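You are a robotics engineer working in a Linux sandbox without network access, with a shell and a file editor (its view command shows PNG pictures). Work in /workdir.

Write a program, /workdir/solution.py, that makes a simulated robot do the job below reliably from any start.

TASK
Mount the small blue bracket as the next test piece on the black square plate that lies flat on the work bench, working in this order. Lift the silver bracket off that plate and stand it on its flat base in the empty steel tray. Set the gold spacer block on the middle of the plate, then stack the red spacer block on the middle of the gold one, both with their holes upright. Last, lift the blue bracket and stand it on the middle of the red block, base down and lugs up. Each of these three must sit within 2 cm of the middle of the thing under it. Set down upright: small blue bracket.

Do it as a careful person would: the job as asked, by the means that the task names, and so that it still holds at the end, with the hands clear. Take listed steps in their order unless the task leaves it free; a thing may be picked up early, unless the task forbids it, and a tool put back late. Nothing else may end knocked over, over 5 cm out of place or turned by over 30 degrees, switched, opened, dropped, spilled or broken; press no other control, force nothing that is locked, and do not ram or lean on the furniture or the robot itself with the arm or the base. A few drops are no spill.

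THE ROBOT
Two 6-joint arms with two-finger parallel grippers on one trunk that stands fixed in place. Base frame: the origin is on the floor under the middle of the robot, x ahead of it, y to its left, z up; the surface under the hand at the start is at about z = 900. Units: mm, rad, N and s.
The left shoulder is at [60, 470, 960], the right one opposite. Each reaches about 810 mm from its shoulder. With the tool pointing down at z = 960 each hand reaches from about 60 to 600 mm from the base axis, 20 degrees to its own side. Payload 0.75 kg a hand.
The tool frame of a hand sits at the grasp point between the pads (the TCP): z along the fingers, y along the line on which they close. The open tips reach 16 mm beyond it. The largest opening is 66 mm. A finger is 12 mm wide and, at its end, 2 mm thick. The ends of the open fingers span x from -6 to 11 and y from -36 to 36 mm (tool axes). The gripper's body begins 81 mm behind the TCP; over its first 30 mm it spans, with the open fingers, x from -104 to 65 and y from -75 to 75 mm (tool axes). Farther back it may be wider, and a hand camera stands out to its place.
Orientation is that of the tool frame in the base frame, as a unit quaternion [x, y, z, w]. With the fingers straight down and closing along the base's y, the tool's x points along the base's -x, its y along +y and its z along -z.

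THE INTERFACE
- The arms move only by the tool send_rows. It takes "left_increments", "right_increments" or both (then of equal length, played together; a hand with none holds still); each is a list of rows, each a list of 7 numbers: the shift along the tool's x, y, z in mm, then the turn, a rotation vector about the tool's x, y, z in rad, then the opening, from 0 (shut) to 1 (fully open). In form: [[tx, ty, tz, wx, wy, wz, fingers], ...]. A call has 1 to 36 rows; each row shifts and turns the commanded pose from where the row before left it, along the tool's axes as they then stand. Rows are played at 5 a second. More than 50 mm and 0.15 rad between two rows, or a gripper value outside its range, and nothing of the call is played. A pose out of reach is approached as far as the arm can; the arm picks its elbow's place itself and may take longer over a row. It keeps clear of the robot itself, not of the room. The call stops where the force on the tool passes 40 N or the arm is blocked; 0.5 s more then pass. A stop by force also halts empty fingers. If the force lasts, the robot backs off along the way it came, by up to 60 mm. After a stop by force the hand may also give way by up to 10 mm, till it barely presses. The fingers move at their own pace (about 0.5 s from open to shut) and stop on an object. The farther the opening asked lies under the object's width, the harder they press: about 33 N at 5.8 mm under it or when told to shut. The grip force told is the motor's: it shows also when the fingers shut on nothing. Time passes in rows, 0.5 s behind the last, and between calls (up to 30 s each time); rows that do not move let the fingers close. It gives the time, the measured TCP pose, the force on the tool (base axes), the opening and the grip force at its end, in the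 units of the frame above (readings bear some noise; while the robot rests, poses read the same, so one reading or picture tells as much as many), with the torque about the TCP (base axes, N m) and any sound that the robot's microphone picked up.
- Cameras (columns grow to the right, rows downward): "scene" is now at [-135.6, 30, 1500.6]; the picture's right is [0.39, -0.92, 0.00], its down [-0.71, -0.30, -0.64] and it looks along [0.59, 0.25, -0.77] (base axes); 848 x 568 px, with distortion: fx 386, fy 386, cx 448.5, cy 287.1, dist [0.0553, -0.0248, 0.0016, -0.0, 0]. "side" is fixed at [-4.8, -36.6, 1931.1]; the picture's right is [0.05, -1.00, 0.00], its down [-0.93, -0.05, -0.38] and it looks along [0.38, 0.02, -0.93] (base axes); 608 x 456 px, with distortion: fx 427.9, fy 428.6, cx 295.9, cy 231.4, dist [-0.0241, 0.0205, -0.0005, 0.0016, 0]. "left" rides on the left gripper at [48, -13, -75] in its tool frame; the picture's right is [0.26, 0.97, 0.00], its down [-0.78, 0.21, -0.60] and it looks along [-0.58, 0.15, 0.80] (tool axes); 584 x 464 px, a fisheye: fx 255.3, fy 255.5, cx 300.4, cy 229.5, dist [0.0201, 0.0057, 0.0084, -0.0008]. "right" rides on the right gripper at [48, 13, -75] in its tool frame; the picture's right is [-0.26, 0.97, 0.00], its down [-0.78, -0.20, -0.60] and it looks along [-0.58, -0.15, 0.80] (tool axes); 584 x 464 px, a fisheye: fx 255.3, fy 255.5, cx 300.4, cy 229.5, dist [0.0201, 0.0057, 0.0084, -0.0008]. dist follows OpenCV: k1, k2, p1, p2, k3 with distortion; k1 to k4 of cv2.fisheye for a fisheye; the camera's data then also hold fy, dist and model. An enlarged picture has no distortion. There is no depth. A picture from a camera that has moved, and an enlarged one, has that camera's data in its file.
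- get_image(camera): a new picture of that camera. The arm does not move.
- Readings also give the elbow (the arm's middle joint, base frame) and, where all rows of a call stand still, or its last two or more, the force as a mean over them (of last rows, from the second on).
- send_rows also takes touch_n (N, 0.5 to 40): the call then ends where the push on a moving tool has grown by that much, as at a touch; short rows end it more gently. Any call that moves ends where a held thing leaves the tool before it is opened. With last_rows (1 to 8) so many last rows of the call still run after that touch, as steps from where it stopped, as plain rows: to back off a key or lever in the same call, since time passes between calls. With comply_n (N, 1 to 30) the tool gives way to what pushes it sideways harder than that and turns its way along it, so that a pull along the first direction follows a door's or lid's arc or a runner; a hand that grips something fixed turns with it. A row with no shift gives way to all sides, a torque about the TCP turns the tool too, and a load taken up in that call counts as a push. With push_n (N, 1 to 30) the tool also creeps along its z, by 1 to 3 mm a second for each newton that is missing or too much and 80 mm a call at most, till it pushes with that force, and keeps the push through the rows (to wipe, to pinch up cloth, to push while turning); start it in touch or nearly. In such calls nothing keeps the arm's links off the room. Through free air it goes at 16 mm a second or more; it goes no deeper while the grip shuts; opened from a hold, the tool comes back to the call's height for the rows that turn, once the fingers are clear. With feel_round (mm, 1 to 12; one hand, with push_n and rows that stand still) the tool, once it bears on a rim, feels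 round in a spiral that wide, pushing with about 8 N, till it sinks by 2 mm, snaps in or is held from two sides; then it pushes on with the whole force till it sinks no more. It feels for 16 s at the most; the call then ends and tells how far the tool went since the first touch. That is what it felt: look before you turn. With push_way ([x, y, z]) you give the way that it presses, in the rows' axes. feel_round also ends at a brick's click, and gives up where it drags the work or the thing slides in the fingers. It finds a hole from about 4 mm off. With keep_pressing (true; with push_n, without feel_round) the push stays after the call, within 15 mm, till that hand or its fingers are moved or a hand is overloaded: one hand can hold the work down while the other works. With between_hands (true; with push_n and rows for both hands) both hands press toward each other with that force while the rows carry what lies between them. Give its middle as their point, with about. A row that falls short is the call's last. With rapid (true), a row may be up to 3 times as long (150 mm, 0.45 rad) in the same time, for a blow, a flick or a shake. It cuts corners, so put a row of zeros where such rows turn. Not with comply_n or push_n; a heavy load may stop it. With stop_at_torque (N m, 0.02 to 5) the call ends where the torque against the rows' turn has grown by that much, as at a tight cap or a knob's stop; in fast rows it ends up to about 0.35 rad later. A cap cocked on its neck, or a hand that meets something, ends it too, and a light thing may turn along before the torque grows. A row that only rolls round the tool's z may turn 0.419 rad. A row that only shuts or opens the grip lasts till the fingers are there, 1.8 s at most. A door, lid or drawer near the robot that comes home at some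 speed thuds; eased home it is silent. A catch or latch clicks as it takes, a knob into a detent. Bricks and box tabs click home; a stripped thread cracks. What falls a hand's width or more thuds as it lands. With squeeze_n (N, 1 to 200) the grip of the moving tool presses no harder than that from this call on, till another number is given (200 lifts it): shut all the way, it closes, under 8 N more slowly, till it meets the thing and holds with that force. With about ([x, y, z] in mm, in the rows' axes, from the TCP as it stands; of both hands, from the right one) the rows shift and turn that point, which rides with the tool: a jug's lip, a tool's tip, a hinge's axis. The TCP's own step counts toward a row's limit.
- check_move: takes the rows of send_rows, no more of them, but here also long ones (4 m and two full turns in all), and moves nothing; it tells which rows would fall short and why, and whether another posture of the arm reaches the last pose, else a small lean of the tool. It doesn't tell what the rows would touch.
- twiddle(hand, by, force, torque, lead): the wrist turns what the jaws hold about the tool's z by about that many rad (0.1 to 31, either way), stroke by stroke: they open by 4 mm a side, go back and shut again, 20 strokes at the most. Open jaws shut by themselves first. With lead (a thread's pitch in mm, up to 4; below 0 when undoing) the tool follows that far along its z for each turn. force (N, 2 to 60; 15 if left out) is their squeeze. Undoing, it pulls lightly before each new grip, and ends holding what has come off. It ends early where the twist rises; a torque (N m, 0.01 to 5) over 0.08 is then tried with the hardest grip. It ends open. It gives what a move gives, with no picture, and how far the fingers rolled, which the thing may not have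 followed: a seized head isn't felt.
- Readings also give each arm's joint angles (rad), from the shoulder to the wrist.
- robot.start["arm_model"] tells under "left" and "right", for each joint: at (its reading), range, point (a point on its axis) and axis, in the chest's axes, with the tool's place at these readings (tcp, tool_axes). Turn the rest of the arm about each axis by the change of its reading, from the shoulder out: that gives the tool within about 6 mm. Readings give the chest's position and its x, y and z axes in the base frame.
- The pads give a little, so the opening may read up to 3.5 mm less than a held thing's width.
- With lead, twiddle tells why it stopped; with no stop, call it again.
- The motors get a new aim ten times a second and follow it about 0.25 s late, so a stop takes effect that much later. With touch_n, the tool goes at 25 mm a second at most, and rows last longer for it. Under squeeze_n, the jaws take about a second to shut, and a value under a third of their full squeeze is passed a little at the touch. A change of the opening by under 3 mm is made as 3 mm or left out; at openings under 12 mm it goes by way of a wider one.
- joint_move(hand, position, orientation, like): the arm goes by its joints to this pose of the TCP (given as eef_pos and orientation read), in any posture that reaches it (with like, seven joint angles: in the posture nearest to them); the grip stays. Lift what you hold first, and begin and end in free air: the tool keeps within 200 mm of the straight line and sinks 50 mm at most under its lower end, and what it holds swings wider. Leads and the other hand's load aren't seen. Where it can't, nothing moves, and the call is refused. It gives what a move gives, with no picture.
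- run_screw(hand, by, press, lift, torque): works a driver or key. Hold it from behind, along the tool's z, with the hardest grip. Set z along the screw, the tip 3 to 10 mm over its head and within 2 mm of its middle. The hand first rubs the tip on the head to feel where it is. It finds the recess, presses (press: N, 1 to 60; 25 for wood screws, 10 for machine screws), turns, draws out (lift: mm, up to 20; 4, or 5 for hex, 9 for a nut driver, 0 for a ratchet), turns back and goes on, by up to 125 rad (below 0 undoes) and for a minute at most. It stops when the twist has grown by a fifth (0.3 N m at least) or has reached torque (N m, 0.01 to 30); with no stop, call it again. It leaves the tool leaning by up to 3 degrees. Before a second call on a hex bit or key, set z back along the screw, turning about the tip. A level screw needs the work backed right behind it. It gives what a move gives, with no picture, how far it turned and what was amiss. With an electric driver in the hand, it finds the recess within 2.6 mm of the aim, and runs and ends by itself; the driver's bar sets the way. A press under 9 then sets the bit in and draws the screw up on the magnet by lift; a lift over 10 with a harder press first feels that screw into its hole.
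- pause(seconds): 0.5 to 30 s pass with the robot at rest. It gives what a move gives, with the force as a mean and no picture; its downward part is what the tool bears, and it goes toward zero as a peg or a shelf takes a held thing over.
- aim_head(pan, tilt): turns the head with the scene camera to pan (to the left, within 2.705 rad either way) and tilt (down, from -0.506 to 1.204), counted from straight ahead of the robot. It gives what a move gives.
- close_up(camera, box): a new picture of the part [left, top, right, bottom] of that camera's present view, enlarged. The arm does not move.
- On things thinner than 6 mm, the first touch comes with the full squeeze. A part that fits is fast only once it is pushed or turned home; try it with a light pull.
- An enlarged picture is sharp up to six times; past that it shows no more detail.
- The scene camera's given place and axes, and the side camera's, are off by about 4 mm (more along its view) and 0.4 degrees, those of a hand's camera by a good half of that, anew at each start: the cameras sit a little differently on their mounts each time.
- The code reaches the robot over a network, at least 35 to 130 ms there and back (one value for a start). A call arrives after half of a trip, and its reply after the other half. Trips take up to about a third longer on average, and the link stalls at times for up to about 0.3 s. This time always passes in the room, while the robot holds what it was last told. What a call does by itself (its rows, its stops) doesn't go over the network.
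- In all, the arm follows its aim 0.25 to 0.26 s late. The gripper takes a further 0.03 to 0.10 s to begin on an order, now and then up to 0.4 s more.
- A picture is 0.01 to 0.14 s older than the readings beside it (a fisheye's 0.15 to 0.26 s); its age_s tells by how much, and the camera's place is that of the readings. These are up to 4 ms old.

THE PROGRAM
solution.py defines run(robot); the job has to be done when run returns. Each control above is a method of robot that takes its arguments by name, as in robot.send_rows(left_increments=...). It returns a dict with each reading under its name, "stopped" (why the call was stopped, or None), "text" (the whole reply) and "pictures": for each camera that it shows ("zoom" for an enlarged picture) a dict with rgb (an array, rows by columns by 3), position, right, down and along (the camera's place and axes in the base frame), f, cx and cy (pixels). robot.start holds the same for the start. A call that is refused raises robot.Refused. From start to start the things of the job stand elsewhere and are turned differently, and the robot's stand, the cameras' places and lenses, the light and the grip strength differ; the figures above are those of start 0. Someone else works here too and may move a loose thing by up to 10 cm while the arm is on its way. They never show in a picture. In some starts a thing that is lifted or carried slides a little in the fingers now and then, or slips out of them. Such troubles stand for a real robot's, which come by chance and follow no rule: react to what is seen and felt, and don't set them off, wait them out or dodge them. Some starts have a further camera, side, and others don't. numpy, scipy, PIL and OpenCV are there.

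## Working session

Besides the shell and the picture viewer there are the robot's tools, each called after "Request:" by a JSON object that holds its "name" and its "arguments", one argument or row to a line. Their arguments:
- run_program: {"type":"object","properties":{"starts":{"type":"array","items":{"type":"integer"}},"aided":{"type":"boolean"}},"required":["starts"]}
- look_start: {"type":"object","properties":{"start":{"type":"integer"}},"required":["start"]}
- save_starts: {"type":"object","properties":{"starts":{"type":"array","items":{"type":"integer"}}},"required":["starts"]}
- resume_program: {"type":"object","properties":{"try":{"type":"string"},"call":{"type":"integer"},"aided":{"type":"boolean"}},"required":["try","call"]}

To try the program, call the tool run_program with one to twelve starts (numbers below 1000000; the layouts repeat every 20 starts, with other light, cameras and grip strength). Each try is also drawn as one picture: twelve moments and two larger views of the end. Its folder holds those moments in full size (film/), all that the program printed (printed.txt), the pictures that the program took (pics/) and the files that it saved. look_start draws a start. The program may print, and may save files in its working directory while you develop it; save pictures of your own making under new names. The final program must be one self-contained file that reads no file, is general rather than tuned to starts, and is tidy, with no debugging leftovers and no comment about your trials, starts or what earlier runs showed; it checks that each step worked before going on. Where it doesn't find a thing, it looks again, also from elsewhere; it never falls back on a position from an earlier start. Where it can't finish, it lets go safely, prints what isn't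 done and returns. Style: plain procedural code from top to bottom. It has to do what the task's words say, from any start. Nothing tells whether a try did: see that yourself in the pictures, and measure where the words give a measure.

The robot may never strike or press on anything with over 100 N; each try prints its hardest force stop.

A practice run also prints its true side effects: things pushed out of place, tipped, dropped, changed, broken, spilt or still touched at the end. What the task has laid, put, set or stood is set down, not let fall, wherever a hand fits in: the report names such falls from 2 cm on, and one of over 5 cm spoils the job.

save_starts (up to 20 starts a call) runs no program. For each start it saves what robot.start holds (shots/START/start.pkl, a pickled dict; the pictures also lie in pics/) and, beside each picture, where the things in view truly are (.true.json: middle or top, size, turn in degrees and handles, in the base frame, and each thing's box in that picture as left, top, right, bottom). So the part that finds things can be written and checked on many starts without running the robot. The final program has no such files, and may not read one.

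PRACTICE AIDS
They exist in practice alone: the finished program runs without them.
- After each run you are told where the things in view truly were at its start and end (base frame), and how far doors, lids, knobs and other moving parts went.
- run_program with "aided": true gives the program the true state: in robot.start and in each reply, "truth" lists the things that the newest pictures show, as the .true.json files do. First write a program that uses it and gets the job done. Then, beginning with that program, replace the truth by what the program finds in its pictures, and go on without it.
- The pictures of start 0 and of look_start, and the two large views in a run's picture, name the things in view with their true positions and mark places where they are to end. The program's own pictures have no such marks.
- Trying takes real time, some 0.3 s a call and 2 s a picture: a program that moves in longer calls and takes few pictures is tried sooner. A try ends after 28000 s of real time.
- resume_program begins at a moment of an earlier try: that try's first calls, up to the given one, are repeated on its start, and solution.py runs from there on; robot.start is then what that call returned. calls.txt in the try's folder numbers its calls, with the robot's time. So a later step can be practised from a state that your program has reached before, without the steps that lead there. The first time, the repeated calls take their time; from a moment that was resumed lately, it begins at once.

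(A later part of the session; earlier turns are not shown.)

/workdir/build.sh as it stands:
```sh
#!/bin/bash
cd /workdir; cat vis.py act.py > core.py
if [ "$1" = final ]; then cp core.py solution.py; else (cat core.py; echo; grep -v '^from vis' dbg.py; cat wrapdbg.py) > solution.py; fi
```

```bash
cd /workdir && cat act.py
```

```text
# ---------------------------------------------------------------- the arms

def wrap(angle):
    return (angle + np.pi) % (2 * np.pi) - np.pi


def tool_axes(heading, lean, roll=0.0):
    """The tool's axes when its fingers lean from straight down toward a heading."""
    angles = np.stack(np.broadcast_arrays(heading, -np.asarray(lean), roll), -1)
    return (Rotation.from_euler("ZYX", angles.reshape(-1, 3)).as_matrix() @ DOWN).reshape(angles.shape[:-1] + (3, 3))


def bearing(arm, place):
    return np.arctan2(place[..., 1] - arm["shoulder"][1], place[..., 0] - arm["shoulder"][0])


def to_numbers(arm, frame):
    """A tool pose as place, heading, lean and roll; the heading runs on as the wrist turns."""
    heading, pitch, roll = Rotation.from_matrix(frame[:3, :3] @ DOWN).as_euler("ZYX")
    ahead = bearing(arm, frame[:3, 3])
    return np.r_[frame[:3, 3], ahead + wrap(heading - ahead), -pitch, roll]


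def to_pose(numbers):
    return pose(tool_axes(*numbers[3:]), numbers[:3])


def note(arm, reply):
    hand = arm["hand"]
    arm["read"] = pose(Rotation.from_quat(reply[hand + "_orientation"]).as_matrix(), reply[hand + "_eef_pos"])
    arm["width"] = reply[hand + "_gripper_width"]


def new_arm(robot, hand):
    model = robot.start["arm_model"][hand]
    shoulder, elbow, wrist = np.array(model["point"])[[1, 3, 5]]
    arm = dict(hand=hand, shoulder=robot.start["chest position"] + shoulder @ np.array(robot.start["chest axes"]),
               upper=np.linalg.norm(elbow - shoulder), fore=np.linalg.norm(wrist - elbow),
               tool=np.linalg.norm(model["tcp"] - wrist), error=np.zeros((2, 3)), doubt=DOUBT_FIRST,
               mount=np.zeros(3), ways=np.zeros(2), opening=FULL_OPENING, held=None, grip=None, origin=None, mishaps=[])
    note(arm, robot.start)
    arm["command"] = command_for(arm, arm["read"])
    return arm


def corrected(arm, frame, sign=1):
    """From a pose as the motors read it to the true one, or back. The error turns with the arm's bearing."""
    shift, twist = sign * arm["error"] @ turn(bearing(arm, frame[:3, 3]) * UP).T
    return pose(turn(twist) @ frame[:3, :3], frame[:3, 3] + shift)


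def tool_pose(arm):
    return corrected(arm, arm["read"])


def wrist_offset(arm, axes, place):
    return place - arm["tool"] * axes[..., 2] - arm["shoulder"]


def within_reach(arm, numbers):
    """The pose, drawn toward the shoulder as far as needed for the arm to reach it."""
    offset = wrist_offset(arm, tool_axes(*numbers[3:]), numbers[:3])
    most = np.sqrt((0.975 * (arm["upper"] + arm["fore"])) ** 2 - offset[2] ** 2)
    return numbers - np.r_[unit(offset[:2]) * max(np.linalg.norm(offset[:2]) - most, 0), np.zeros(4)]


def strain(arm, axes, place):
    """How awkward tool poses are for the arm, the more so near a mishap; infinite where it cannot take them."""
    offset = wrist_offset(arm, axes, place + 12 * UP)
    span = np.linalg.norm(offset, axis=-1)
    outward = unit(offset * [1, 1, 0])
    slope = np.arcsin(offset[..., 2] / span) - np.arccos(np.clip(
        (arm["fore"] ** 2 + span ** 2 - arm["upper"] ** 2) / (2 * arm["fore"] * span), -1, 1))
    forearm = np.cos(slope)[..., None] * outward + np.sin(slope)[..., None] * UP
    hinge = unit(np.cross(forearm, axes[..., 2]))
    bend, swivel, spin = (np.arccos(np.clip((a * b).sum(-1), -1, 1)) for a, b in (
        (forearm, axes[..., 2]), (hinge, np.cross(UP, outward)), (hinge, axes[..., 1])))
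    stretch = span / (arm["upper"] + arm["fore"])
    lean = np.arctan2(-axes[..., 2, 0], -axes[..., 2, 2])
    cost = ((np.maximum(stretch - 0.87, 0) / 0.035) ** 2 + (spin / 1.2) ** 2 + (swivel / 0.8) ** 2
            + (np.maximum(0.7 - bend, 0) / 0.2) ** 2 + ((lean - 0.25) / 0.28) ** 2)
    for frame in arm["mishaps"]:
        alike = (axes * frame[:3, :3]).sum((-2, -1)) > 1 + 2 * np.cos(0.2)
        cost = cost + 1.5 * (alike & (np.linalg.norm(place - frame[:3, 3], axis=-1) < 70))
    fine = (stretch < REACH) & (bend > 0.3) & (bend < 2.05) & (swivel < 1.4) & (spin < 2.2)
    return np.where(fine, cost, np.inf)


def linkage(arm, frame):
    """The shoulder's and the elbow's angle at a tool pose, their places, and the direction of their axes."""
    offset = wrist_offset(arm, frame[:3, :3], frame[:3, 3])
    span, upper, fore = np.linalg.norm(offset), arm["upper"], arm["fore"]
    inner = np.arccos(np.clip([(upper ** 2 + span ** 2 - fore ** 2) / (2 * upper * span),
                               (upper ** 2 + fore ** 2 - span ** 2) / (2 * upper * fore)], -1, 1))
    rise, outward = np.arcsin(offset[2] / span) + inner[0], unit(offset * [1, 1, 0])
    joints = arm["shoulder"] + np.outer([0, upper], np.cos(rise) * outward + np.sin(rise) * UP)
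    return np.array([rise, inner[1]]), joints, np.cross(outward, UP)


def command_for(arm, frame):
    """What to command for a pose: shoulder and elbow sag, and stay behind by their slack in the way they last went."""
    _, joints, axis = linkage(arm, frame)
    leads = SLACK * arm["ways"] + SAG * np.cross(axis, frame[:3, 3] - joints)[:, 2]
    for joint, lead in zip(joints[::-1], leads[::-1]):
        frame = pose(turn(lead * axis), joint) @ upright(-joint) @ frame
    return to_numbers(arm, frame)


def in_steps(path):
    """The path after its first pose, in steps that are short enough for one row each."""
    counts = [int(max(np.linalg.norm(d[:3]) / 32, np.abs(d[3:]).sum() / 0.14)) + 1 for d in np.diff(path, axis=0)]
    return [numbers for a, b, count in zip(path, path[1:], counts) for numbers in np.linspace(a, b, count + 1)[1:]]


def drive(robot, arm, commands):
    """Sends the arm through commanded poses and waits a row at the end."""
    steps = in_steps([arm["command"], *commands, commands[-1]])
    for start in range(0, len(steps), 36):
        poses = [to_pose(numbers) for numbers in [arm["command"]] + steps[start:start + 36]]
        rows = [np.r_[step[:3, 3], turn_of(step[:3, :3]), arm["opening"] / FULL_OPENING].tolist()
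                for step in np.linalg.inv(poses[:-1]) @ poses[1:]]
        reply = robot.send_rows(**{arm["hand"] + "_increments": rows})
        note(arm, reply)
        arm["command"] = to_numbers(arm, arm["read"] if reply["stopped"] else poses[-1])
        if reply["stopped"]:
            raise Trouble(f"the {arm['hand']} arm {reply['stopped'].split(';')[0]}")


def play(robot, arm, path):
    """Moves through true poses, given as numbers, and takes up a joint's slack wherever it turns back."""
    path = [to_numbers(arm, corrected(arm, to_pose(numbers), -1)) for numbers in path]
    frames = [to_pose(numbers) for numbers in in_steps([to_numbers(arm, arm["read"])] + path)]
    angles, commands = linkage(arm, arm["read"])[0], []
    for last, frame in zip([arm["read"]] + frames, frames):
        change = linkage(arm, frame)[0] - angles
        change[np.abs(change) < 0.004] = 0
        ways = np.where(change, np.sign(change), arm["ways"])
        if (ways != arm["ways"]).any():
            arm["ways"] = ways
            commands.append(command_for(arm, last))
        commands.append(command_for(arm, frame))
        angles += change
    drive(robot, arm, commands)
    # Rows are relative, so what is left of the lag is made up for by counting on from where the arm has got to.
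    arm["command"] += np.clip(command_for(arm, arm["read"]) - arm["command"], -MOST_LAG, MOST_LAG)


def settle(robot, arm, goal, aside=8.0, height=5.0):
    """Moves to a true pose, and again where the joints lag by more than is allowed."""
    numbers = within_reach(arm, to_numbers(arm, goal))
    for _ in range(3):
        play(robot, arm, [numbers])
        miss = tool_pose(arm)[:3, 3] - numbers[:3]
        if np.linalg.norm(miss[:2]) < aside and -height - 2 < miss[2] < height:
            return


def set_fingers(robot, arm, opening):
    arm["opening"] = opening
    note(arm, robot.send_rows(**{arm["hand"] + "_increments": [[0, 0, 0, 0, 0, 0, opening / FULL_OPENING]] * 2}))


# ---------------------------------------------------------------- keeping clear

def hand_points(opening):
    """Points on the fingers and the gripper's body, in the tool's frame."""
    sections = ((16, -6, 11, 3), (6, -6, 13, 7), (-6, -7, 15, 11), (-20, -8, 19, 16), (-36, -9, 23, 24),
                (-44, -10, 27, 36), (-62, -10, 27, 38))
    fingers = [[x, side * (opening / 2 + y), z] for z, back, front, thick in sections
               for x in np.linspace(back, front, 3) for y in (0, thick) for side in (-1, 1)]
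    return np.vstack([fingers, grid(np.linspace(-110, 70, 10), np.linspace(-75, 75, 9), [-81])])


def obstacles(things, leave_out):
    """Each solid part as an upright box: middle, axes and half sizes seen from above, and its top."""
    boxes = []
    for name in set(things) - {leave_out}:
        for solid in SHAPES[name]["solids"]:
            points = apply(things[name], solid)
            middle, size, angle = cv2.minAreaRect(points[:, :2].astype(np.float32))
            axes = turn(np.radians(angle) * UP)[:2, :2]
            boxes.append((np.array(middle), axes, np.array(size) / 2, points[:, 2].max()))
    return boxes


def beside(points, obstacle):
    middle, axes, half, _ = obstacle
    return np.linalg.norm(np.maximum(np.abs((points[..., :2] - middle) @ axes) - half, 0), axis=-1)


def crowding(points, boxes, room, floor):
    """A cost for how near the points come to what stands higher than the floor; infinite where they would touch."""
    gap = min([np.maximum(beside(points, b), points[:, 2] - b[3]).min() for b in boxes if b[3] > floor + 2] + [20])
    low = points[points[:, 2] < BENCH + 18]
    on_clutter = len(low) > 0 and sample(room, map_cell(low)).min() < CELL
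    if gap < 2.5 or points[:, 2].min() < floor - 1:
        return np.inf
    return (max(14 - gap, 0) / 3.5) ** 2 + 5 * on_clutter


def travel(robot, arm, things, goal, margin):
    """Rises, then crosses the bench to above the goal, passing over everything by the margin."""
    points = hand_points(max(arm["width"], arm["opening"]))
    if arm["held"]:
        points = np.vstack([points, apply(arm["grip"], SHAPES[arm["held"]]["edges"][::3, :3])])
    start, end = to_numbers(arm, tool_pose(arm)), to_numbers(arm, goal)
    count = int(max(np.linalg.norm(end[:3] - start[:3]) / 26, np.abs(end[3:] - start[3:]).sum() / 0.12)) + 2
    path = np.linspace(start, end, count)
    boxes = obstacles(things, arm["held"])
    for numbers in path:
        swept = apply(to_pose(within_reach(arm, numbers)), points)
        under = np.max([np.where(beside(swept, b) < 22, b[3], BENCH + CLUTTER) for b in boxes], axis=0)
        needed = numbers[2] + (under + margin - swept[:, 2]).max()
        numbers[2] = needed if arm["held"] else max(needed, numbers[2])
    path[-1, 2] = max(path[-1, 2], end[2])
    steps = np.arange(count)
    path[:, 2] = (path[:, 2] - 14 * np.abs(steps[:, None] - steps)).max(1)
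    if path[0, 2] > start[2] + 3:
        settle(robot, arm, to_pose(path[0]))
    play(robot, arm, [within_reach(arm, numbers) for numbers in path[1:]])
    arm["doubt"] = np.maximum(arm["doubt"], DOUBT_MOVED if abs(end[4] - start[4]) < 0.65 else DOUBT_FIRST)


def park(robot, arm):
    """Takes the hand up and to its own side, out of the head camera's way."""
    goal = pose(DOWN, arm["shoulder"] + [240, 0, 170])
    if np.linalg.norm(arm["read"][:3, 3] - goal[:3, 3]) < 40:
        return
    here = to_numbers(arm, tool_pose(arm))
    if here[2] < BENCH + 150:
        settle(robot, arm, shifted(tool_pose(arm), 35 * UP), 10, 10)
        here[2] = BENCH + 160
        play(robot, arm, [within_reach(arm, here)])
    play(robot, arm, [to_numbers(arm, goal)])


# ---------------------------------------------------------------- looking with the hand's camera

def camera_fix(arm):
    """What takes the given place of the hand's camera to its true one."""
    return tool_pose(arm) @ upright(arm["mount"]) @ np.linalg.inv(arm["read"])


def look(robot, arm, things, focus=None):
    """Matches the hand's picture with the known things, which tells where the hand truly is and how it holds.

    Gives the support of each thing that is near."""
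    picture = robot.get_image(camera=arm["hand"])["pictures"][arm["hand"]]
    pic, tool, held = view(picture, camera_fix(arm)), tool_pose(arm), arm["held"]
    pad = np.array([0, arm["width"] / 2, 0])
    scene = dict(things, finger1=tool @ upright(pad), finger2=tool @ upright(-pad))
    if held:
        scene[held] = tool @ arm["grip"]
        arm["grip"] = np.linalg.inv(tool) @ match_held(pic, scene, held, tool)
        # The pads hold the thing in their middle, so any offset across them is the camera's.
        arm["mount"][1] = np.clip(arm["mount"][1] - arm["grip"][1, 3], -6, 6)
        arm["grip"][1, 3] = 0
        pic, scene[held] = view(picture, camera_fix(arm)), tool @ arm["grip"]
    resting = [n for n in things if n != held]
    near, farther = ([n for n in resting if n == focus or lies_over(tool[:3, 3], n, things[n], -gap)]
                     for gap in (75, 190))
    if not farther:
        return {}
    groups = [(resting, upright(tool[:3, 3]), np.repeat(arm["doubt"], 3))]
    if "tray" in things:
        groups.append((["tray"], things["tray"], [2.5, 2.5, 0, 0, 0, 0.01]))
    scene = match_resting(pic, scene, groups, near or farther, focus)
    anchor = max(resting, key=lambda n: n not in (focus, "tray"))
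    if focus:
        scene = fit(pic, scene, groups + [([focus], upright(scene[focus][:3, 3]), [1, 1, 0, 0, 0, 0.03])], (4, 3, 3))
    seen = {n: support(pic, n, scene) for n in near or farther}
    shares, amounts = np.array(list(seen.values())).T
    if shares @ amounts > MATCHED * max(amounts.sum(), 10):
        back = things[anchor] @ np.linalg.inv(scene[anchor])
        if focus:
            things[focus] = back @ scene[focus]
        true = back @ tool
        error = np.array([true[:3, 3] - arm["read"][:3, 3], turn_of(true[:3, :3] @ arm["read"][:3, :3].T)])
        arm["error"], arm["doubt"] = error @ turn(bearing(arm, arm["read"][:3, 3]) * UP), DOUBT_NEAR
    return {n: seen[n] for n in near}


def match_resting(pic, scene, world, near, focus):
    """Moves all resting things as one until they lie on the picture."""
    resting, _, doubt = world[0]
    trials = [scene]
    edges = [np.concatenate(part) for part in zip(*[seen_edges(pic, n, scene) for n in near])]
    if doubt[0] > DOUBT_NEAR[0] and len(edges[0]) > 15:
        maps, span = edge_maps(pic, 3, tones_for(pic, focus, scene)), np.linspace(-2.5, 2.5, 21)
        shifts = grid(span, span, span[2::4])
        scores = shift_scores(pic, maps, [e[::1 + len(e) // 150] for e in edges], doubt[0] * shifts)
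        best = doubt[0] * shifts[(scores - 0.01 * (shifts ** 2).sum(1)).argmax()]
        trials.append(fit(pic, {**scene, **{n: shifted(scene[n], best) for n in resting}}, world, (8, 6, 4, 4), near))
    trials = [fit(pic, trial, world, (10, 8, 6, 4, 3, 3)) for trial in trials]
    return max(trials, key=lambda trial: sum(np.prod(support(pic, n, trial)) for n in resting))
< truncated lines 298-326 >
...show."""
    known = job["things"]
    holder = next((arm for arm in job["arms"].values() if arm["held"]), None)
    wanted = [n for n in SURE if not (holder and holder["held"] == n)]
    head = overview(robot, "scene", np.eye(4))
    afresh = job["setbacks"] in (2, 4) and not holder
    expected = {n: known[n] for n in wanted if n in known and not afresh}
    enough = 1.0 if holder else 0.85 - 0.03 * job["setbacks"]
    found = {name: hit for name in expected if (hit := recognise(robot, head, name, expected))}
    for arm in [None] + ([] if holder else list(job["arms"].values())):
        whole = head
        if arm:
            play(robot, arm, [np.r_[330, 0.35 * arm["shoulder"][1], BENCH + 230, 0, 0, 0]])
            arm["doubt"] = DOUBT_FIRST
            if found:
                look(robot, arm, bring_to_rest(found, head["frame"][:3, 3]))
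            whole = overview(robot, arm["hand"], camera_fix(arm))
        for name in wanted:
            if name not in found and (hit := search(robot, whole, name, found, enough)):
                found[name] = hit
        if arm:
            park(robot, arm)
        if len(found) == len(wanted):
            break
    things = bring_to_rest(found, head["frame"][:3, 3])
    job["things"], job["room"] = {**known, **things}, room_map(head, things)
    return [n for n in wanted if n not in found]


# ---------------------------------------------------------------- planning

def tool_place(name, axes, middle, bottom):
    """Where the tool must be to have the thing's middle between its pads and its tips just off the ground."""
    tips = np.maximum(*[-(axes @ [x, 0, 16])[..., 2] for x in (-6, 11)])
    place = middle - axes @ [2.5, 0, 7]
    place[..., 2] = bottom + tips + TIP_GAP[name]
    return place


def grips(name):
    """Ways to hold the thing so that it can be stood up: its pose in the tool's frame, the width there and a cost.

    A block may be held either way up, and a bracket, if need be, by the ends of its lugs."""
    size = SHAPES[name]["size"]
    for quarter in range(4):
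        for axes in tool_axes(quarter * np.pi / 2, LEANS):
            grip = np.linalg.inv(pose(axes, tool_place(name, axes, np.zeros(3), -size[2] / 2)))
            if name in BLOCKS:
                yield grip @ pose(DOWN, 0), size[1], 0
            if name in BLOCKS or quarter in (0, 2):
                yield grip, size[1], 0
            elif abs(axes[2, 0]) > 0.4:
                yield shifted(grip, 9 * UP), LUG_LENGTH, 20


def strain_table(arm, name, spots):
    """The strain of standing the thing at each spot, for each heading and lean."""
    axes = tool_axes(HEADINGS[:, None], LEANS)[None].repeat(len(spots), 0)
    spots = np.array(spots).reshape(-1, 1, 1, 3)
    places = tool_place(name, axes, spots, spots[..., 2])
    return strain(arm, axes, places), axes, places


def best_set_down(job, name, table, lean, opening, extra):
    """The cheapest spot and heading with room for the hand: cost, spot's index and heading."""
    costs, axes, places = table
    costs = costs[..., lean] + extra
    boxes = obstacles(job["things"], name)
    best = (np.inf, None, None)
    for index in np.argsort(costs, axis=None)[:150]:
        i, j = np.unravel_index(index, costs.shape)
        if costs[i, j] >= best[0]:
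            break
        tool = pose(axes[i, j, lean], places[i, j, lean])
        points = apply(tool, hand_points(opening))
        floor = points[:42, 2].min() - TIP_GAP[name]
        best = min(best, (costs[i, j] + crowding(points, boxes, job["room"], floor), i, HEADINGS[j]), key=first)
    return best


def goal_spots(things, under):
    """Where a thing may stand on this one, each with a cost."""
    frame = things[under]
    offsets = grid(np.arange(-45, 46, 15.0), [-8.0, 0, 8], [0]) if under == "tray" else np.zeros((1, 3))
    spots = apply(frame, offsets)
    spots[:, 2] = surface(under, frame)
    return spots, ((offsets / [30, 8, 1]) ** 2).sum(1)


def free_spots(job, name):
    """Places on the bare bench with room for the thing and a hand."""
    spots = MAP[::6, ::6][job["room"][::6, ::6] > 45] - 10 * UP
    spots = spots[np.abs(spots[:, 1]) < 400]
    for other, frame in job["things"].items():
        if other != name:
            spots = spots[np.array([not lies_over(s, other, frame, -55) for s in spots], bool)]
    return spots


def standing_lean(name, grip):
    """The tool's lean and roll at which the thing that it holds this way stands upright."""
    up = grip[:3, 2] * (-np.sign(grip[2, 2]) if name in BLOCKS else 1)
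    return np.arctan2(-up[0], -up[2]), np.arcsin(up[1])


def holds(job, name):
    """All ways to get hold of the thing, each with its cost; just one if a hand has it already."""
    for hand, arm in job["arms"].items():
        if arm["held"]:
            yield 0.0, dict(hand=hand, grip=arm["grip"], opening=FULL_OPENING if name in BLOCKS else 50.0)
            return
    frame, boxes = job["things"][name], obstacles(job["things"], name)
    floor = corners(name, frame)[:, 2].min()
    for hand, arm in job["arms"].items():
        for grip, width, cost in grips(name):
            tool = frame @ np.linalg.inv(grip)
            cost += strain(arm, tool[:3, :3], tool[:3, 3])
            for opening, narrow in ((width + 26, 0), (width + 16, 2)) if cost < np.inf else ():
                swept = np.vstack([apply(tool, hand_points(opening) - [0, 0, back]) for back in (0, 15, 30, 55)])
                yield (cost + narrow + crowding(swept, boxes, job["room"], floor),
                       dict(hand=hand, grip=grip, width=width, opening=opening))


def plan(job, name, under):
    """Chooses hand, grasp and set-down. What no one hand can bring all the way is passed on by way of the bench."""
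    things, arms = job["things"], job["arms"]
    halts = free_spots(job, name)
    at_halts = {hand: strain_table(arm, name, halts) for hand, arm in arms.items()}
    onward = np.linalg.norm(halts - things[name][:3, 3], axis=1)[:, None] / 200
    if under:
        spots, spot_costs = goal_spots(things, under)
        opening = min(SHAPES[name]["size"][1] + 26, FULL_OPENING)
        direct = {}
        for hand, arm in arms.items():
            table = strain_table(arm, name, spots)
            direct[hand] = [best_set_down(job, name, table, k, opening, spot_costs[:, None]) for k in range(len(LEANS))]
        second = np.min([(at_halts[hand][0] + [d[0] for d in direct[hand]]).min(2) for hand in arms], axis=0)
        quarters = range(4) if name in BLOCKS else (0, 2)
        onward = onward + RELAY_COST + np.min([np.roll(second, q * len(HEADINGS) // 4, 1) for q in quarters], axis=0)
    best = dict(cost=np.inf)
    for cost, hold in sorted(holds(job, name), key=first):
        lean_gaps = np.abs(LEANS - standing_lean(name, hold["grip"])[0])
        if cost >= best["cost"] or lean_gaps.min() > 0.06:
            continue
        hand, lean = hold["hand"], lean_gaps.argmin()
        if under and cost + direct[hand][lean][0] < best["cost"]:
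            rest, i, heading = direct[hand][lean]
            best = dict(hold, cost=cost + rest, under=under, spot=spots[i], heading=heading)
        if cost + onward.min(initial=np.inf) < best["cost"]:
            rest, i, heading = best_set_down(job, name, at_halts[hand], lean, hold["opening"], onward)
            if cost + rest < best["cost"]:
                best = dict(hold, cost=cost + rest, under=None, spot=halts[i], heading=heading)
    if best["cost"] == np.inf:
        raise Trouble(f"no hand can take the {TITLES[name]} to its place")
    return best


# ---------------------------------------------------------------- taking and setting down

def take(robot, job, name, way):
    """Closes in on the thing, looking again at each stage, and grips it."""
    things, arm = job["things"], job["arms"][way["hand"]]

    def grasp(back):
        return things[name] @ np.linalg.inv(way["grip"]) @ upright([0, 0, -back])

    arm["opening"] = way["opening"]
    travel(robot, arm, things, shifted(grasp(80), 15 * UP), 45)
    confirm(robot, job, arm, name)
    for back, aside, height in ((62, 12, 12), (42, 5, 6), (18, 4, 5), (0, 3, 2.5)):
        settle(robot, arm, grasp(back), aside, height)
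        confirm(robot, job, arm, name)
    if np.linalg.norm((tool_pose(arm) - grasp(0))[:3, 3]) > 7:
        raise Trouble(f"the hand does not get to the {TITLES[name]}")
    set_fingers(robot, arm, 0)
    if abs(arm["width"] + 1 - way["width"]) > 4.5:
        set_fingers(robot, arm, way["opening"])
        raise Trouble(f"the {TITLES[name]} is not between the pads")
    grip = np.linalg.inv(tool_pose(arm)) @ things[name]
    k = np.abs(grip[1, :3]).argmax()
    squared = turn(np.cross(grip[:3, k] * np.sign(grip[1, k]), [0, 1, 0])) @ grip[:3, :3]
    arm.update(held=name, grip=pose(squared, grip[:3, 3] * [1, 0, 1]), origin=tool_pose(arm))


def set_down(robot, job, way):
    """Carries the held thing over its spot, lines it up by sight, lowers it till it bears, and lets go."""
    things, arm, under = job["things"], job["arms"][way["hand"]], way["under"]
    name = arm["held"]
    offset = way["spot"] - things[under][:3, 3] if under else None

    def goal(above):
        """The tool's pose that holds the thing upright; it comes in on a slant, which the soft joints follow best."""
        spot = things[under][:3, 3] + offset if under else way["spot"]
        slant = UP - 0.4 * unit((spot - arm["shoulder"]) * [1, 1, 0])
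        axes = tool_axes(way["heading"], *standing_lean(name, arm["grip"]))
        return pose(axes, spot + above * slant + SHAPES[name]["size"][2] / 2 * UP - axes @ arm["grip"][:3, 3])

    travel(robot, arm, things, goal(26), MARGIN)
    confirm(robot, job, arm, under)
    for above, aside, height in ((18, 8, 6), (9, 3, 4.5)):
        settle(robot, arm, goal(above), aside, height)
        confirm(robot, job, arm, under)
    if np.linalg.norm((tool_pose(arm) - goal(9))[:2, 3]) > 8:
        raise Trouble(f"the hand does not get the {TITLES[name]} over its place")
    lower(robot, arm, goal(0))
    placed = tool_pose(arm) @ arm["grip"]
    things[name] = pose(levelled(placed[:3, :3]), np.r_[placed[:2, 3], (goal(0) @ arm["grip"])[2, 3]])
    arm["held"] = None
    set_fingers(robot, arm, way["opening"])


def lower(robot, arm, goal):
    """Goes down until what is under the thing holds the soft arm back, then takes the pressure off."""
    pressed = 0.0
    for _ in range(6):
        before = tool_pose(arm)
        by = (goal - before)[:3, 3]
        by = by if by[2] < -4 and pressed < 3 else -4 * UP
        play(robot, arm, [to_numbers(arm, shifted(before, by))])
        pressed = max(pressed + (tool_pose(arm) - before)[2, 3] - by[2], 0)
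        early = (tool_pose(arm) - goal)[2, 3]
        if pressed > max(4, early + 2):
            drive(robot, arm, [arm["command"] + np.r_[pressed * UP, np.zeros(3)]])
            arm["command"] = command_for(arm, arm["read"])
            if early < 10:
                return
            break
    raise Trouble(f"the {TITLES[arm['held']]} does not come to rest where it should")


# ---------------------------------------------------------------- the job

def on_top(things, name):
    """The things that stand on this one, the topmost last."""
    above = [n for n in LOOSE if n != name and things[n][2, 3] > surface(name, things[name])
             and lies_over(things[n][:3, 3], name, things[name], -12)]
    return sorted(above, key=lambda n: things[n][2, 3])


def uprightness(name, frame):
    return abs(frame[2, 2]) if name in BLOCKS else frame[2, 2]


def in_place(things, name, under):
    frame, base = things[name], things[under]
    stands = uprightness(name, frame) > 0.99
    rests = abs(corners(name, frame)[:, 2].min() - surface(under, base)) < 2
    if under == "tray":
        return stands and rests and all(lies_over(p, under, base) for p in corners(name, frame))
    return stands and rests and np.linalg.norm((frame - base)[:2, 3]) < (16 if on_top(things, name) else 9)


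def next_move(things):
    """The first step that is not done, or None at the end. What is in its way, or has tipped, goes on the bench."""
    for name, under in STEPS:
        if not in_place(things, name, under):
            in_the_way = [n for n in on_top(things, under) if n != name and under != "tray"] + on_top(things, name)
            if in_the_way:
                return in_the_way[-1], None
            return name, under if uprightness(name, things[name]) > 0.9 else None
    return None


def work(robot, job):
    """Looks over the bench and makes one move. Tells whether the job is done."""
    holder = next((arm for arm in job["arms"].values() if arm["held"]), None)
    if holder and holder["width"] < EMPTY:
        holder["held"] = holder = None
    for arm in job["arms"].values():
        if arm is holder:
            travel(robot, arm, job["things"], shifted(arm["origin"], 25 * UP), MARGIN)
        else:
            park(robot, arm)
    robot.aim_head(pan=0.0, tilt=0.85)
    missing = survey(robot, job)
    if holder:
        name, under = job["move"]
        way = plan(job, name, None if under in missing or job["setbacks"] > 1 else under)
    elif missing:
        raise Trouble("not found: " + ", ".join(TITLES[n] for n in missing))
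    elif not next_move(job["things"]):
        return True
    else:
        name, under = job["move"] = next_move(job["things"])
        way = plan(job, name, under)
        take(robot, job, name, way)
    set_down(robot, job, way)
    return False


def give_up(robot, job):
    """Puts back what a hand still holds, takes the hands away and tells what is left to do."""
    things = job["things"]
    for arm in job["arms"].values():
        with suppress(Trouble, robot.Refused):
            if arm["held"]:
                travel(robot, arm, things, shifted(arm["origin"], 10 * UP), MARGIN)
                lower(robot, arm, arm["origin"])
        with suppress(Trouble, robot.Refused):
            set_fingers(robot, arm, FULL_OPENING)
            park(robot, arm)
    for name, under in STEPS:
        if len(things) < len(SURE) or not in_place(things, name, under):
            print(f"Not done: the {TITLES[name]} was not seen in its place, the {TITLES[under]}.")


def run(robot):
    job = dict(things={}, setbacks=0, arms={hand: new_arm(robot, hand) for hand in ("left", "right")})
    for _ in range(ROUNDS):
        try:
            if work(robot, job):
                print("Done: the silver bracket stands in the tray, and the blue one on the stack.")
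                return
            job["setbacks"] = 0
        except (Trouble, robot.Refused) as trouble:
            print(f"Setback: {trouble}.")
            job["setbacks"] += 1
            for arm in job["arms"].values():
                arm["doubt"] = DOUBT_FIRST
                arm["mishaps"].append(tool_pose(arm))
            if job["setbacks"] == MOST_SETBACKS:
                break
    give_up(robot, job)
```

```bash
cd /workdir && sed -n 294,330p act.py; ./build.sh; python3 -c "import ast;ast.parse(open('solution.py').read())"; python3 -m pyflakes core.py 2>&1 | head; cat lg.py | head -60
```

```text
        best = doubt[0] * shifts[(scores - 0.01 * (shifts ** 2).sum(1)).argmax()]
        trials.append(fit(pic, {**scene, **{n: shifted(scene[n], best) for n in resting}}, world, (8, 6, 4, 4), near))
    trials = [fit(pic, trial, world, (10, 8, 6, 4, 3, 3)) for trial in trials]
    return max(trials, key=lambda trial: sum(np.prod(support(pic, n, trial)) for n in resting))


def match_held(pic, scene, name, tool):
    """Finds how the thing sits between the pads; it can slide along them and swing about them."""
    shifts = grid(np.arange(-16, 17, 2.0), [-2, 0, 2], np.arange(-16, 17, 2.0)) @ tool[:3, :3].T
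    maps, trials = edge_maps(pic, 3), []
    for swing in np.arange(-0.4, 0.41, 0.1):
        frame = pose(turn(swing * tool[:3, 1]) @ scene[name][:3, :3], scene[name][:3, 3])
        scores = shift_scores(pic, maps, [e[::2] for e in seen_edges(pic, name, {**scene, name: frame})], shifts)
        trials.append((scores.max(), shifted(frame, shifts[scores.argmax()])))
    frames = [scene[name]] + [f for _, f in sorted(trials, key=lambda t: -t[0])[:2]]
    fits = [fit(pic, {**scene, name: f}, [([name], pose(tool[:3, :3], f[:3, 3]), [3, 2, 3, 0.015, 0.08, 0.015])],
                (10, 8, 6, 4, 4, 3)) for f in frames]
    shares = np.array([support(pic, name, f)[0] for f in fits])
    return fits[(shares + [0.04, 0, 0]).argmax()][name]


def confirm(robot, job, arm, focus):
    """Looks, and makes sure that the thing aimed at and its neighbours are still in their places."""
    if arm["held"] and arm["width"] < EMPTY:
        raise Trouble(f"the {TITLES[arm['held']]} has left the fingers")
    for name, (share, amount) in look(robot, arm, job["things"], focus).items():
        least = MATCHED if name == focus else GONE if amount > 30 and not job["setbacks"] else 0
        if share < least * np.clip((amount - 10) / 30, 0, 1):
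            raise Trouble(f"the {TITLES[name]} is not where it was seen")


def survey(robot, job):
    """Finds all things anew with the head's camera, and with the hands' cameras what that one does not show."""
    known = job["things"]
    holder = next((arm for arm in job["arms"].values() if arm["held"]), None)
    wanted = [n for n in SURE if not (holder and holder["held"] == n)]
    head = overview(robot, "scene", np.eye(4))
python3.13: No module named pyflakes
import sys,re,glob
# compact view of a log: python3 lg.py run start [kinds] [from] [to]
d=glob.glob(f'runs/{int(sys.argv[1]):03d}_start{sys.argv[2]}')[0]
kinds=sys.argv[3] if len(sys.argv)>3 else 'S'
lo,hi=(int(sys.argv[4]),int(sys.argv[5])) if len(sys.argv)>5 else (0,9999)
n=0
for l in open(d+'/log.txt'):
    m=re.search(r'#(\d+)',l)
    if m: n=int(m.group(1))
    if not lo<=n<=hi: continue
    k='p' if ' play ' in l else 'l' if ' look ' in l else 't' if l.strip().startswith('truth') else 'f' if ' fingers ' in l and '#' in l else 'v' if 'SURVEY' in l or l.strip().startswith('sup') else 'S'
    if k in kinds or k=='S':
        l=re.sub(r'np\.float64\(([^)]*)\)',r'\1',l); l=re.sub(r'cpu \S+ ','',l); l=l.replace("'",'').replace('array','')
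        l=re.sub(r'\[ +','[',l); l=re.sub(r' +',' ',l); l=re.sub(r'\. ',' ',l)
        print(l.strip()[:330])
```

Request:
{"name": "run_program", "arguments": {
  "starts": [3011,3014],
  "aided": true
}}

```text
start 3011: the program ran to its end; ended at 161 s after 168 calls; force stops 0; side effects: none; picture: runs/023_start3011/film.png
truly, at the start (base frame, mm): plain bracket middle [470.0, -29.0, 924.0], turned -90.0 degrees; parts tray top [407.0, -231.0, 903.0], turned 27.0 degrees; spacer block middle [358.0, 33.0, 912.0], turned 88.0 degrees; black test plate middle [470.0, -29.0, 902.0], turned -90.0 degrees; spacer block middle [415.0, 188.0, 912.0], turned -179.0 degrees; small blue bracket middle [500.0, 176.0, 919.0], turned 0.0 degrees; steel parts tray middle [407.0, -231.0, 911.0], turned 27.0 degrees; hose offcut middle [565.0, 11.0, 905.0], turned -90.0 degrees; pusher middle [625.0, 113.0, 921.0], slid to 0.0 (shut 0.0, open 112.0)
truly, at the end (base frame, mm): plain bracket middle [410.0, -228.0, 923.0], turned -140.0 degrees; parts tray top [407.0, -231.0, 903.0], turned 27.0 degrees; spacer block middle [473.0, -27.0, 917.0], turned 49.0 degrees; black test plate middle [471.0, -28.0, 902.0], turned -90.0 degrees; spacer block middle [475.0, -29.0, 942.0], turned 130.0 degrees; small blue bracket middle [474.0, -28.0, 974.0], turned -50.0 degrees; steel parts tray middle [407.0, -231.0, 911.0], turned 27.0 degrees; spanner middle [572.0, -439.0, 904.0], turned -93.0 degrees; hex key middle [562.0, -599.0, 902.0], turned -87.0 degrees; lift platen middle [735.0, -459.0, 1181.0], slid to 100.0 (shut 0.0, open 100.0)
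truly, parts that move: pusher slides from 0 (shut) to 112 (open) mm: 0 at the start, 0 to 0 on the way, 0 at the end; lift platen slides from 0 (shut) to 100 (open) mm: 100 at the start, 100 to 100 on the way, 100 at the end; clamp jaw slides from 0 (shut) to 58 (open) mm: 0 at the start, 0 to 0 on the way, 0 at the end; air start button slides from 0 (shut) to 3 (open) mm: -0 at the start, -0 to -0 on the way, -0 at the end; lift speed knob turns from 0 (shut) to 180 (open) degrees: 90 at the start, 90 to 90 on the way, 90 at the end
Setback: the left arm stopped in row 8 (left hand): the held thing left the tool.
Done: the silver bracket stands in the tray, and the blue one on the stack.

start 3014: the program ran to its end; ended at 192 s after 193 calls; force stops 0; side effects: none; picture: runs/023_start3014/film.png
truly, at the start (base frame, mm): plain bracket middle [520.0, 26.0, 924.0], turned -90.0 degrees; parts tray top [457.0, -199.0, 903.0], turned 171.0 degrees; spacer block middle [374.0, 32.0, 912.0], turned -68.0 degrees; black test plate middle [520.0, 26.0, 902.0], turned -90.0 degrees; spacer block middle [434.0, 289.0, 912.0], turned -176.0 degrees; small blue bracket middle [539.0, 233.0, 919.0], turned 0.0 degrees; hex key middle [612.0, -544.0, 902.0], turned -87.0 degrees; spanner middle [622.0, -384.0, 904.0], turned -93.0 degrees; sponge middle [640.0, -950.0, 916.0]; hose offcut middle [615.0, 66.0, 905.0], turned -90.0 degrees
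truly, at the end (base frame, mm): plain bracket middle [458.0, -198.0, 923.0], turned -150.0 degrees; parts tray top [457.0, -199.0, 903.0], turned 171.0 degrees; spacer block middle [524.0, 24.0, 917.0], turned -40.0 degrees; black test plate middle [521.0, 25.0, 902.0], turned -90.0 degrees; spacer block middle [524.0, 23.0, 942.0], turned 141.0 degrees; small blue bracket middle [524.0, 22.0, 974.0], turned -39.0 degrees; hex key middle [612.0, -544.0, 902.0], turned -87.0 degrees; steel parts tray middle [457.0, -199.0, 911.0], turned 171.0 degrees; spanner middle [622.0, -384.0, 904.0], turned -93.0 degrees; pusher middle [675.0, 363.0, 921.0], slid to 0.0 (shut 0.0, open 112.0)
truly, parts that move: pusher slides from 0 (shut) to 112 (open) mm: 0 at the start, 0 to 0 on the way, 0 at the end; lift platen slides from 0 (shut) to 100 (open) mm: 100 at the start, 100 to 100 on the way, 100 at the end; clamp jaw slides from 0 (shut) to 58 (open) mm: 0 at the start, 0 to 0 on the way, 0 at the end; air start button slides from 0 (shut) to 3 (open) mm: -0 at the start, -0 to -0 on the way, -0 at the end; air vent button slides from 0 (shut) to 3 (open) mm: -0 at the start, -0 to -0 on the way, -0 at the end
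Setback: the gold block is not where it was seen.
Done: the silver bracket stands in the tray, and the blue one on the stack.
```

```bash
cd /workdir && python3 lg.py 23 3014 vt 0 200 | head -60
```

```text
sup {blue: 0.76, red: 0.85, gold: 0.82, plate: 0.96, tray: 0.6, silver: 0.81} dz {blue: 1, red: 2, gold: -1, plate: 3, tray: -7, silver: -4}
#10 t6 SURVEY {tray: ([452, -201, 911], 170, 0), plate: ([517, 25, 903], 89, 0), gold: ([371, 32, 913], 21, 0), red: ([432, 289, 913], 3, 0), silver: ([518, 25, 924], 89, 0), blue: ([538, 233, 919], 0, 0)} missing []
truth [(plain , [520.0, 26.0, 924.0], -90.0, 0), (spacer, [374.0, 32.0, 912.0], -68.0, 0), (black , [520.0, 26.0, 902.0], -90.0, 0), (spacer, [434.0, 289.0, 912.0], -176.0, 0), (small , [539.0, 233.0, 919.0], 0.0, 0), (steel , [457.0, -199.0, 911.0], 171.0, 0)]
PLAN silver->tray {hand: left, width: 28.0, opening: 54.0, cost: 18.7, under: None, spot: ([376., -60., 900.]), heading: -1.2} pick [517.9 26.8 933.4 -90.4 35 0 ]
truth [(plain , [521.0, 25.0, 924.0], -90.0, 0), (spacer, [374.0, 32.0, 912.0], -68.0, 0), (black , [520.0, 26.0, 902.0], -90.0, 0), (spacer, [434.0, 289.0, 912.0], -176.0, 0), (small , [539.0, 233.0, 919.0], 0.0, 0), (steel , [457.0, -199.0, 911.0], 171.0, 0)]
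truth [(plain , [381.0, -61.0, 919.0], -69.0, 0), (spacer, [374.0, 32.0, 912.0], -68.0, 0), (black , [520.0, 26.0, 902.0], -90.0, 0), (spacer, [434.0, 289.0, 912.0], -176.0, 0), (small , [539.0, 233.0, 919.0], 0.0, 0), (steel , [457.0, -199.0, 911.0], 171.0, 0)]
sup {blue: 0.76, red: 0.85, gold: 0.82, plate: 0.96, tray: 0.59, silver: 0.7} dz {blue: 0, red: 0, gold: 0, plate: 0, tray: 0, silver: 0}
#43 t42 SURVEY {tray: ([451, -201, 911], 170, 0), plate: ([518, 25, 903], 89, 0), gold: ([371, 32, 912], 21, 0), red: ([432, 289, 913], 3, 0), silver: ([378, -62, 919], 110, 0), blue: ([538, 233, 919], 0, 0)} missing []
truth [(plain , [381.0, -61.0, 919.0], -69.0, 0), (spacer, [374.0, 32.0, 912.0], -68.0, 0), (black , [520.0, 26.0, 902.0], -90.0, 0), (spacer, [434.0, 289.0, 912.0], -176.0, 0), (small , [539.0, 233.0, 919.0], 0.0, 0), (steel , [457.0, -199.0, 911.0], 171.0, 0)]
PLAN silver->tray {hand: right, width: 28.0, opening: 54.0, cost: 1.1, under: tray, spot: ([451.1, -200.8, 904 ]), heading: 0.5} pick [378 -61.4 927.3 110.6 15 -0 ]
truth [(plain , [381.0, -61.0, 919.0], -69.0, 0), (spacer, [374.0, 32.0, 912.0], -68.0, 0), (black , [520.0, 26.0, 902.0], -90.0, 0), (spacer, [434.0, 289.0, 912.0], -176.0, 0), (small , [539.0, 233.0, 919.0], 0.0, 0), (steel , [457.0, -199.0, 911.0], 171.0, 0)]
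truth [(plain , [458.0, -198.0, 923.0], -150.0, 0), (spacer, [374.0, 32.0, 912.0], -68.0, 0), (black , [520.0, 26.0, 902.0], -90.0, 0), (spacer, [434.0, 289.0, 912.0], -176.0, 0), (small , [539.0, 233.0, 919.0], 0.0, 0), (steel , [457.0, -199.0, 911.0], 171.0, 0)]
sup {blue: 0.77, red: 0.85, gold: 0.82, plate: 0.96, tray: 0.58, silver: 0.7} dz {blue: 0, red: 0, gold: 0, plate: 0, tray: 0, silver: 0}
#77 t76 SURVEY {tray: ([451, -201, 911], 170, 0), plate: ([518, 25, 903], 89, 0), gold: ([371, 32, 912], 21, 0), red: ([432, 290, 913], 3, 0), silver: ([455, -200, 923], 30, 0), blue: ([538, 233, 919], 0, 0)} missing []
truth [(plain , [458.0, -198.0, 923.0], -150.0, 0), (spacer, [374.0, 32.0, 912.0], -68.0, 0), (black , [520.0, 26.0, 902.0], -90.0, 0), (spacer, [434.0, 289.0, 912.0], -176.0, 0), (small , [539.0, 233.0, 919.0], 0.0, 0), (steel , [457.0, -199.0, 911.0], 171.0, 0)]
PLAN gold->plate {hand: left, width: 40.0, opening: 66.0, cost: 4.5, under: plate, spot: ([517.5, 24.9, 905 ]), heading: -0.7} pick [370.1 32.9 926.4 -68.2 30 -0 ]
SAYS Setback: the gold block is not where it was seen.
sup {blue: 0.77, red: 0.85, plate: 0.94, tray: 0.6, silver: 0.7, gold: 0.84} dz {blue: 0, red: 0, plate: 0, tray: 0, silver: 0, gold: 0}
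#93 t92 SURVEY {tray: ([451, -201, 911], 170, 0), plate: ([517, 25, 903], 89, 0), gold: ([432, 41, 913], 29, 0), red: ([432, 289, 913], 3, 0), silver: ([455, -200, 923], 30, 0), blue: ([538, 233, 919], 0, 0)} missing []
truth [(plain , [458.0, -198.0, 923.0], -150.0, 0), (spacer, [435.0, 42.0, 912.0], -61.0, 0), (black , [520.0, 26.0, 902.0], -90.0, 0), (spacer, [434.0, 289.0, 912.0], -176.0, 0), (small , [539.0, 233.0, 919.0], 0.0, 0), (steel , [457.0, -199.0, 911.0], 171.0, 0)]
PLAN gold->plate {hand: left, width: 40.0, opening: 66.0, cost: 4.9, under: plate, spot: ([517.5, 25 , 905 ]), heading: -0.7} pick [431.4 43 926.4 -60.8 35 -0 ]
truth [(plain , [458.0, -198.0, 923.0], -150.0, 0), (spacer, [436.0, 41.0, 913.0], -61.0, 0), (black , [520.0, 26.0, 902.0], -90.0, 0), (spacer, [434.0, 289.0, 912.0], -176.0, 0), (small , [539.0, 233.0, 919.0], 0.0, 0), (steel , [457.0, -199.0, 911.0], 171.0, 0)]
truth [(plain , [458.0, -198.0, 923.0], -150.0, 0), (spacer, [524.0, 25.0, 917.0], -40.0, 0), (black , [521.0, 25.0, 902.0], -90.0, 0), (spacer, [434.0, 289.0, 912.0], -176.0, 0), (small , [539.0, 233.0, 919.0], 0.0, 0), (steel , [457.0, -199.0, 911.0], 171.0, 0)]
sup {blue: 0.76, red: 0.85, gold: 0.74, plate: 0.95, tray: 0.61, silver: 0.7} dz {blue: 0, red: 0, gold: 0, plate: 0, tray: 0, silver: 0}
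#126 t125 SURVEY {tray: ([451, -201, 911], 170, 0), plate: ([519, 24, 903], 89, 0), gold: ([521, 24, 918], 49, 0), red: ([432, 289, 913], 3, 0), silver: ([455, -200, 923], 30, 0), blue: ([538, 233, 919], 0, 0)} missing []
truth [(plain , [458.0, -198.0, 923.0], -150.0, 0), (spacer, [524.0, 25.0, 917.0], -40.0, 0), (black , [521.0, 25.0, 902.0], -90.0, 0), (spacer, [434.0, 289.0, 912.0], -176.0, 0), (small , [539.0, 233.0, 919.0], 0.0, 0), (steel , [457.0, -199.0, 911.0], 171.0, 0)]
PLAN red->gold {hand: left, width: 40.0, opening: 66.0, cost: 6.6, under: gold, spot: ([520.7, 23.7, 930 ]), heading: -0.7} pick [430.3 289.4 926.4 3.6 35 -0 ]
truth [(plain , [458.0, -198.0, 923.0], -150.0, 0), (spacer, [524.0, 25.0, 917.0], -40.0, 0), (black , [521.0, 25.0, 902.0], -90.0, 0), (spacer, [435.0, 289.0, 913.0], -176.0, 0), (small , [539.0, 233.0, 919.0], 0.0, 0), (steel , [457.0, -199.0, 911.0], 171.0, 0)]
truth [(plain , [458.0, -198.0, 923.0], -150.0, 0), (spacer, [524.0, 24.0, 917.0], -40.0, 0), (black , [521.0, 25.0, 902.0], -90.0, 0), (spacer, [524.0, 23.0, 942.0], 140.0, 0), (small , [539.0, 233.0, 919.0], 0.0, 0), (steel , [457.0, -199.0, 911.0], 171.0, 0)]
sup {blue: 0.76, red: 0.84, gold: 0.73, plate: 0.96, tray: 0.6, silver: 0.7} dz {blue: 0, red: 0, gold: 0, plate: 0, tray: 0, silver: 0}
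#160 t159 SURVEY {tray: ([451, -201, 911], 170, 0), plate: ([519, 24, 903], 89, 0), gold: ([521, 23, 918], 48, 0), red: ([521, 22, 943], -39, 0), silver: ([455, -200, 923], 30, 0), blue: ([538, 233, 919], 0, 0)} missing []
truth [(plain , [458.0, -198.0, 923.0], -150.0, 0), (spacer, [524.0, 24.0, 917.0], -40.0, 0), (black , [521.0, 25.0, 902.0], -90.0, 0), (spacer, [524.0, 23.0, 942.0], 140.0, 0), (small , [539.0, 233.0, 919.0], 0.0, 0), (steel , [457.0, -199.0, 911.0], 171.0, 0)]
PLAN blue->red {hand: left, width: 28.0, opening: 54.0, cost: 7.3, under: red, spot: ([521.3, 21.7, 955 ]), heading: -0.7} pick [535.9 232.9 928.4 -0.3 35 -0 ]
truth [(plain , [458.0, -198.0, 923.0], -150.0, 0), (spacer, [524.0, 24.0, 917.0], -40.0, 0), (black , [521.0, 25.0, 902.0], -90.0, 0), (spacer, [524.0, 23.0, 942.0], 140.0, 0), (small , [539.0, 232.0, 919.0], 0.0, 0), (steel , [457.0, -199.0, 911.0], 171.0, 0)]
truth [(plain , [458.0, -198.0, 923.0], -150.0, 0), (spacer, [524.0, 24.0, 917.0], -40.0, 0), (black , [521.0, 25.0, 902.0], -90.0, 0), (spacer, [524.0, 23.0, 942.0], 141.0, 0), (small , [524.0, 22.0, 974.0], -39.0, 0), (steel , [457.0, -199.0, 911.0], 171.0, 0)]
sup {blue: 0.75, red: 0.73, gold: 0.71, plate: 0.94, tray: 0.59, silver: 0.7} dz {blue: 0, red: 0, gold: 0, plate: 0, tray: 0, silver: 0}
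#193 t191 SURVEY {tray: ([451, -201, 911], 170, 0), plate: ([519, 24, 903], 89, 0), gold: ([521, 23, 918], 48, 0), red: ([521, 22, 943], -39, 0), silver: ([455, -200, 923], 30, 0), blue: ([522, 20, 974], -39, 0)} missing []
truth [(plain , [458.0, -198.0, 923.0], -150.0, 0), (spacer, [524.0, 24.0, 917.0], -40.0, 0), (black , [521.0, 25.0, 902.0], -90.0, 0), (spacer, [524.0, 23.0, 942.0], 141.0, 0), (small , [524.0, 22.0, 974.0], -39.0, 0), (steel , [457.0, -199.0, 911.0], 171.0, 0)]
SAYS Done: the silver bracket stands in the tray, and the blue one on the stack.
END t 191.2
```

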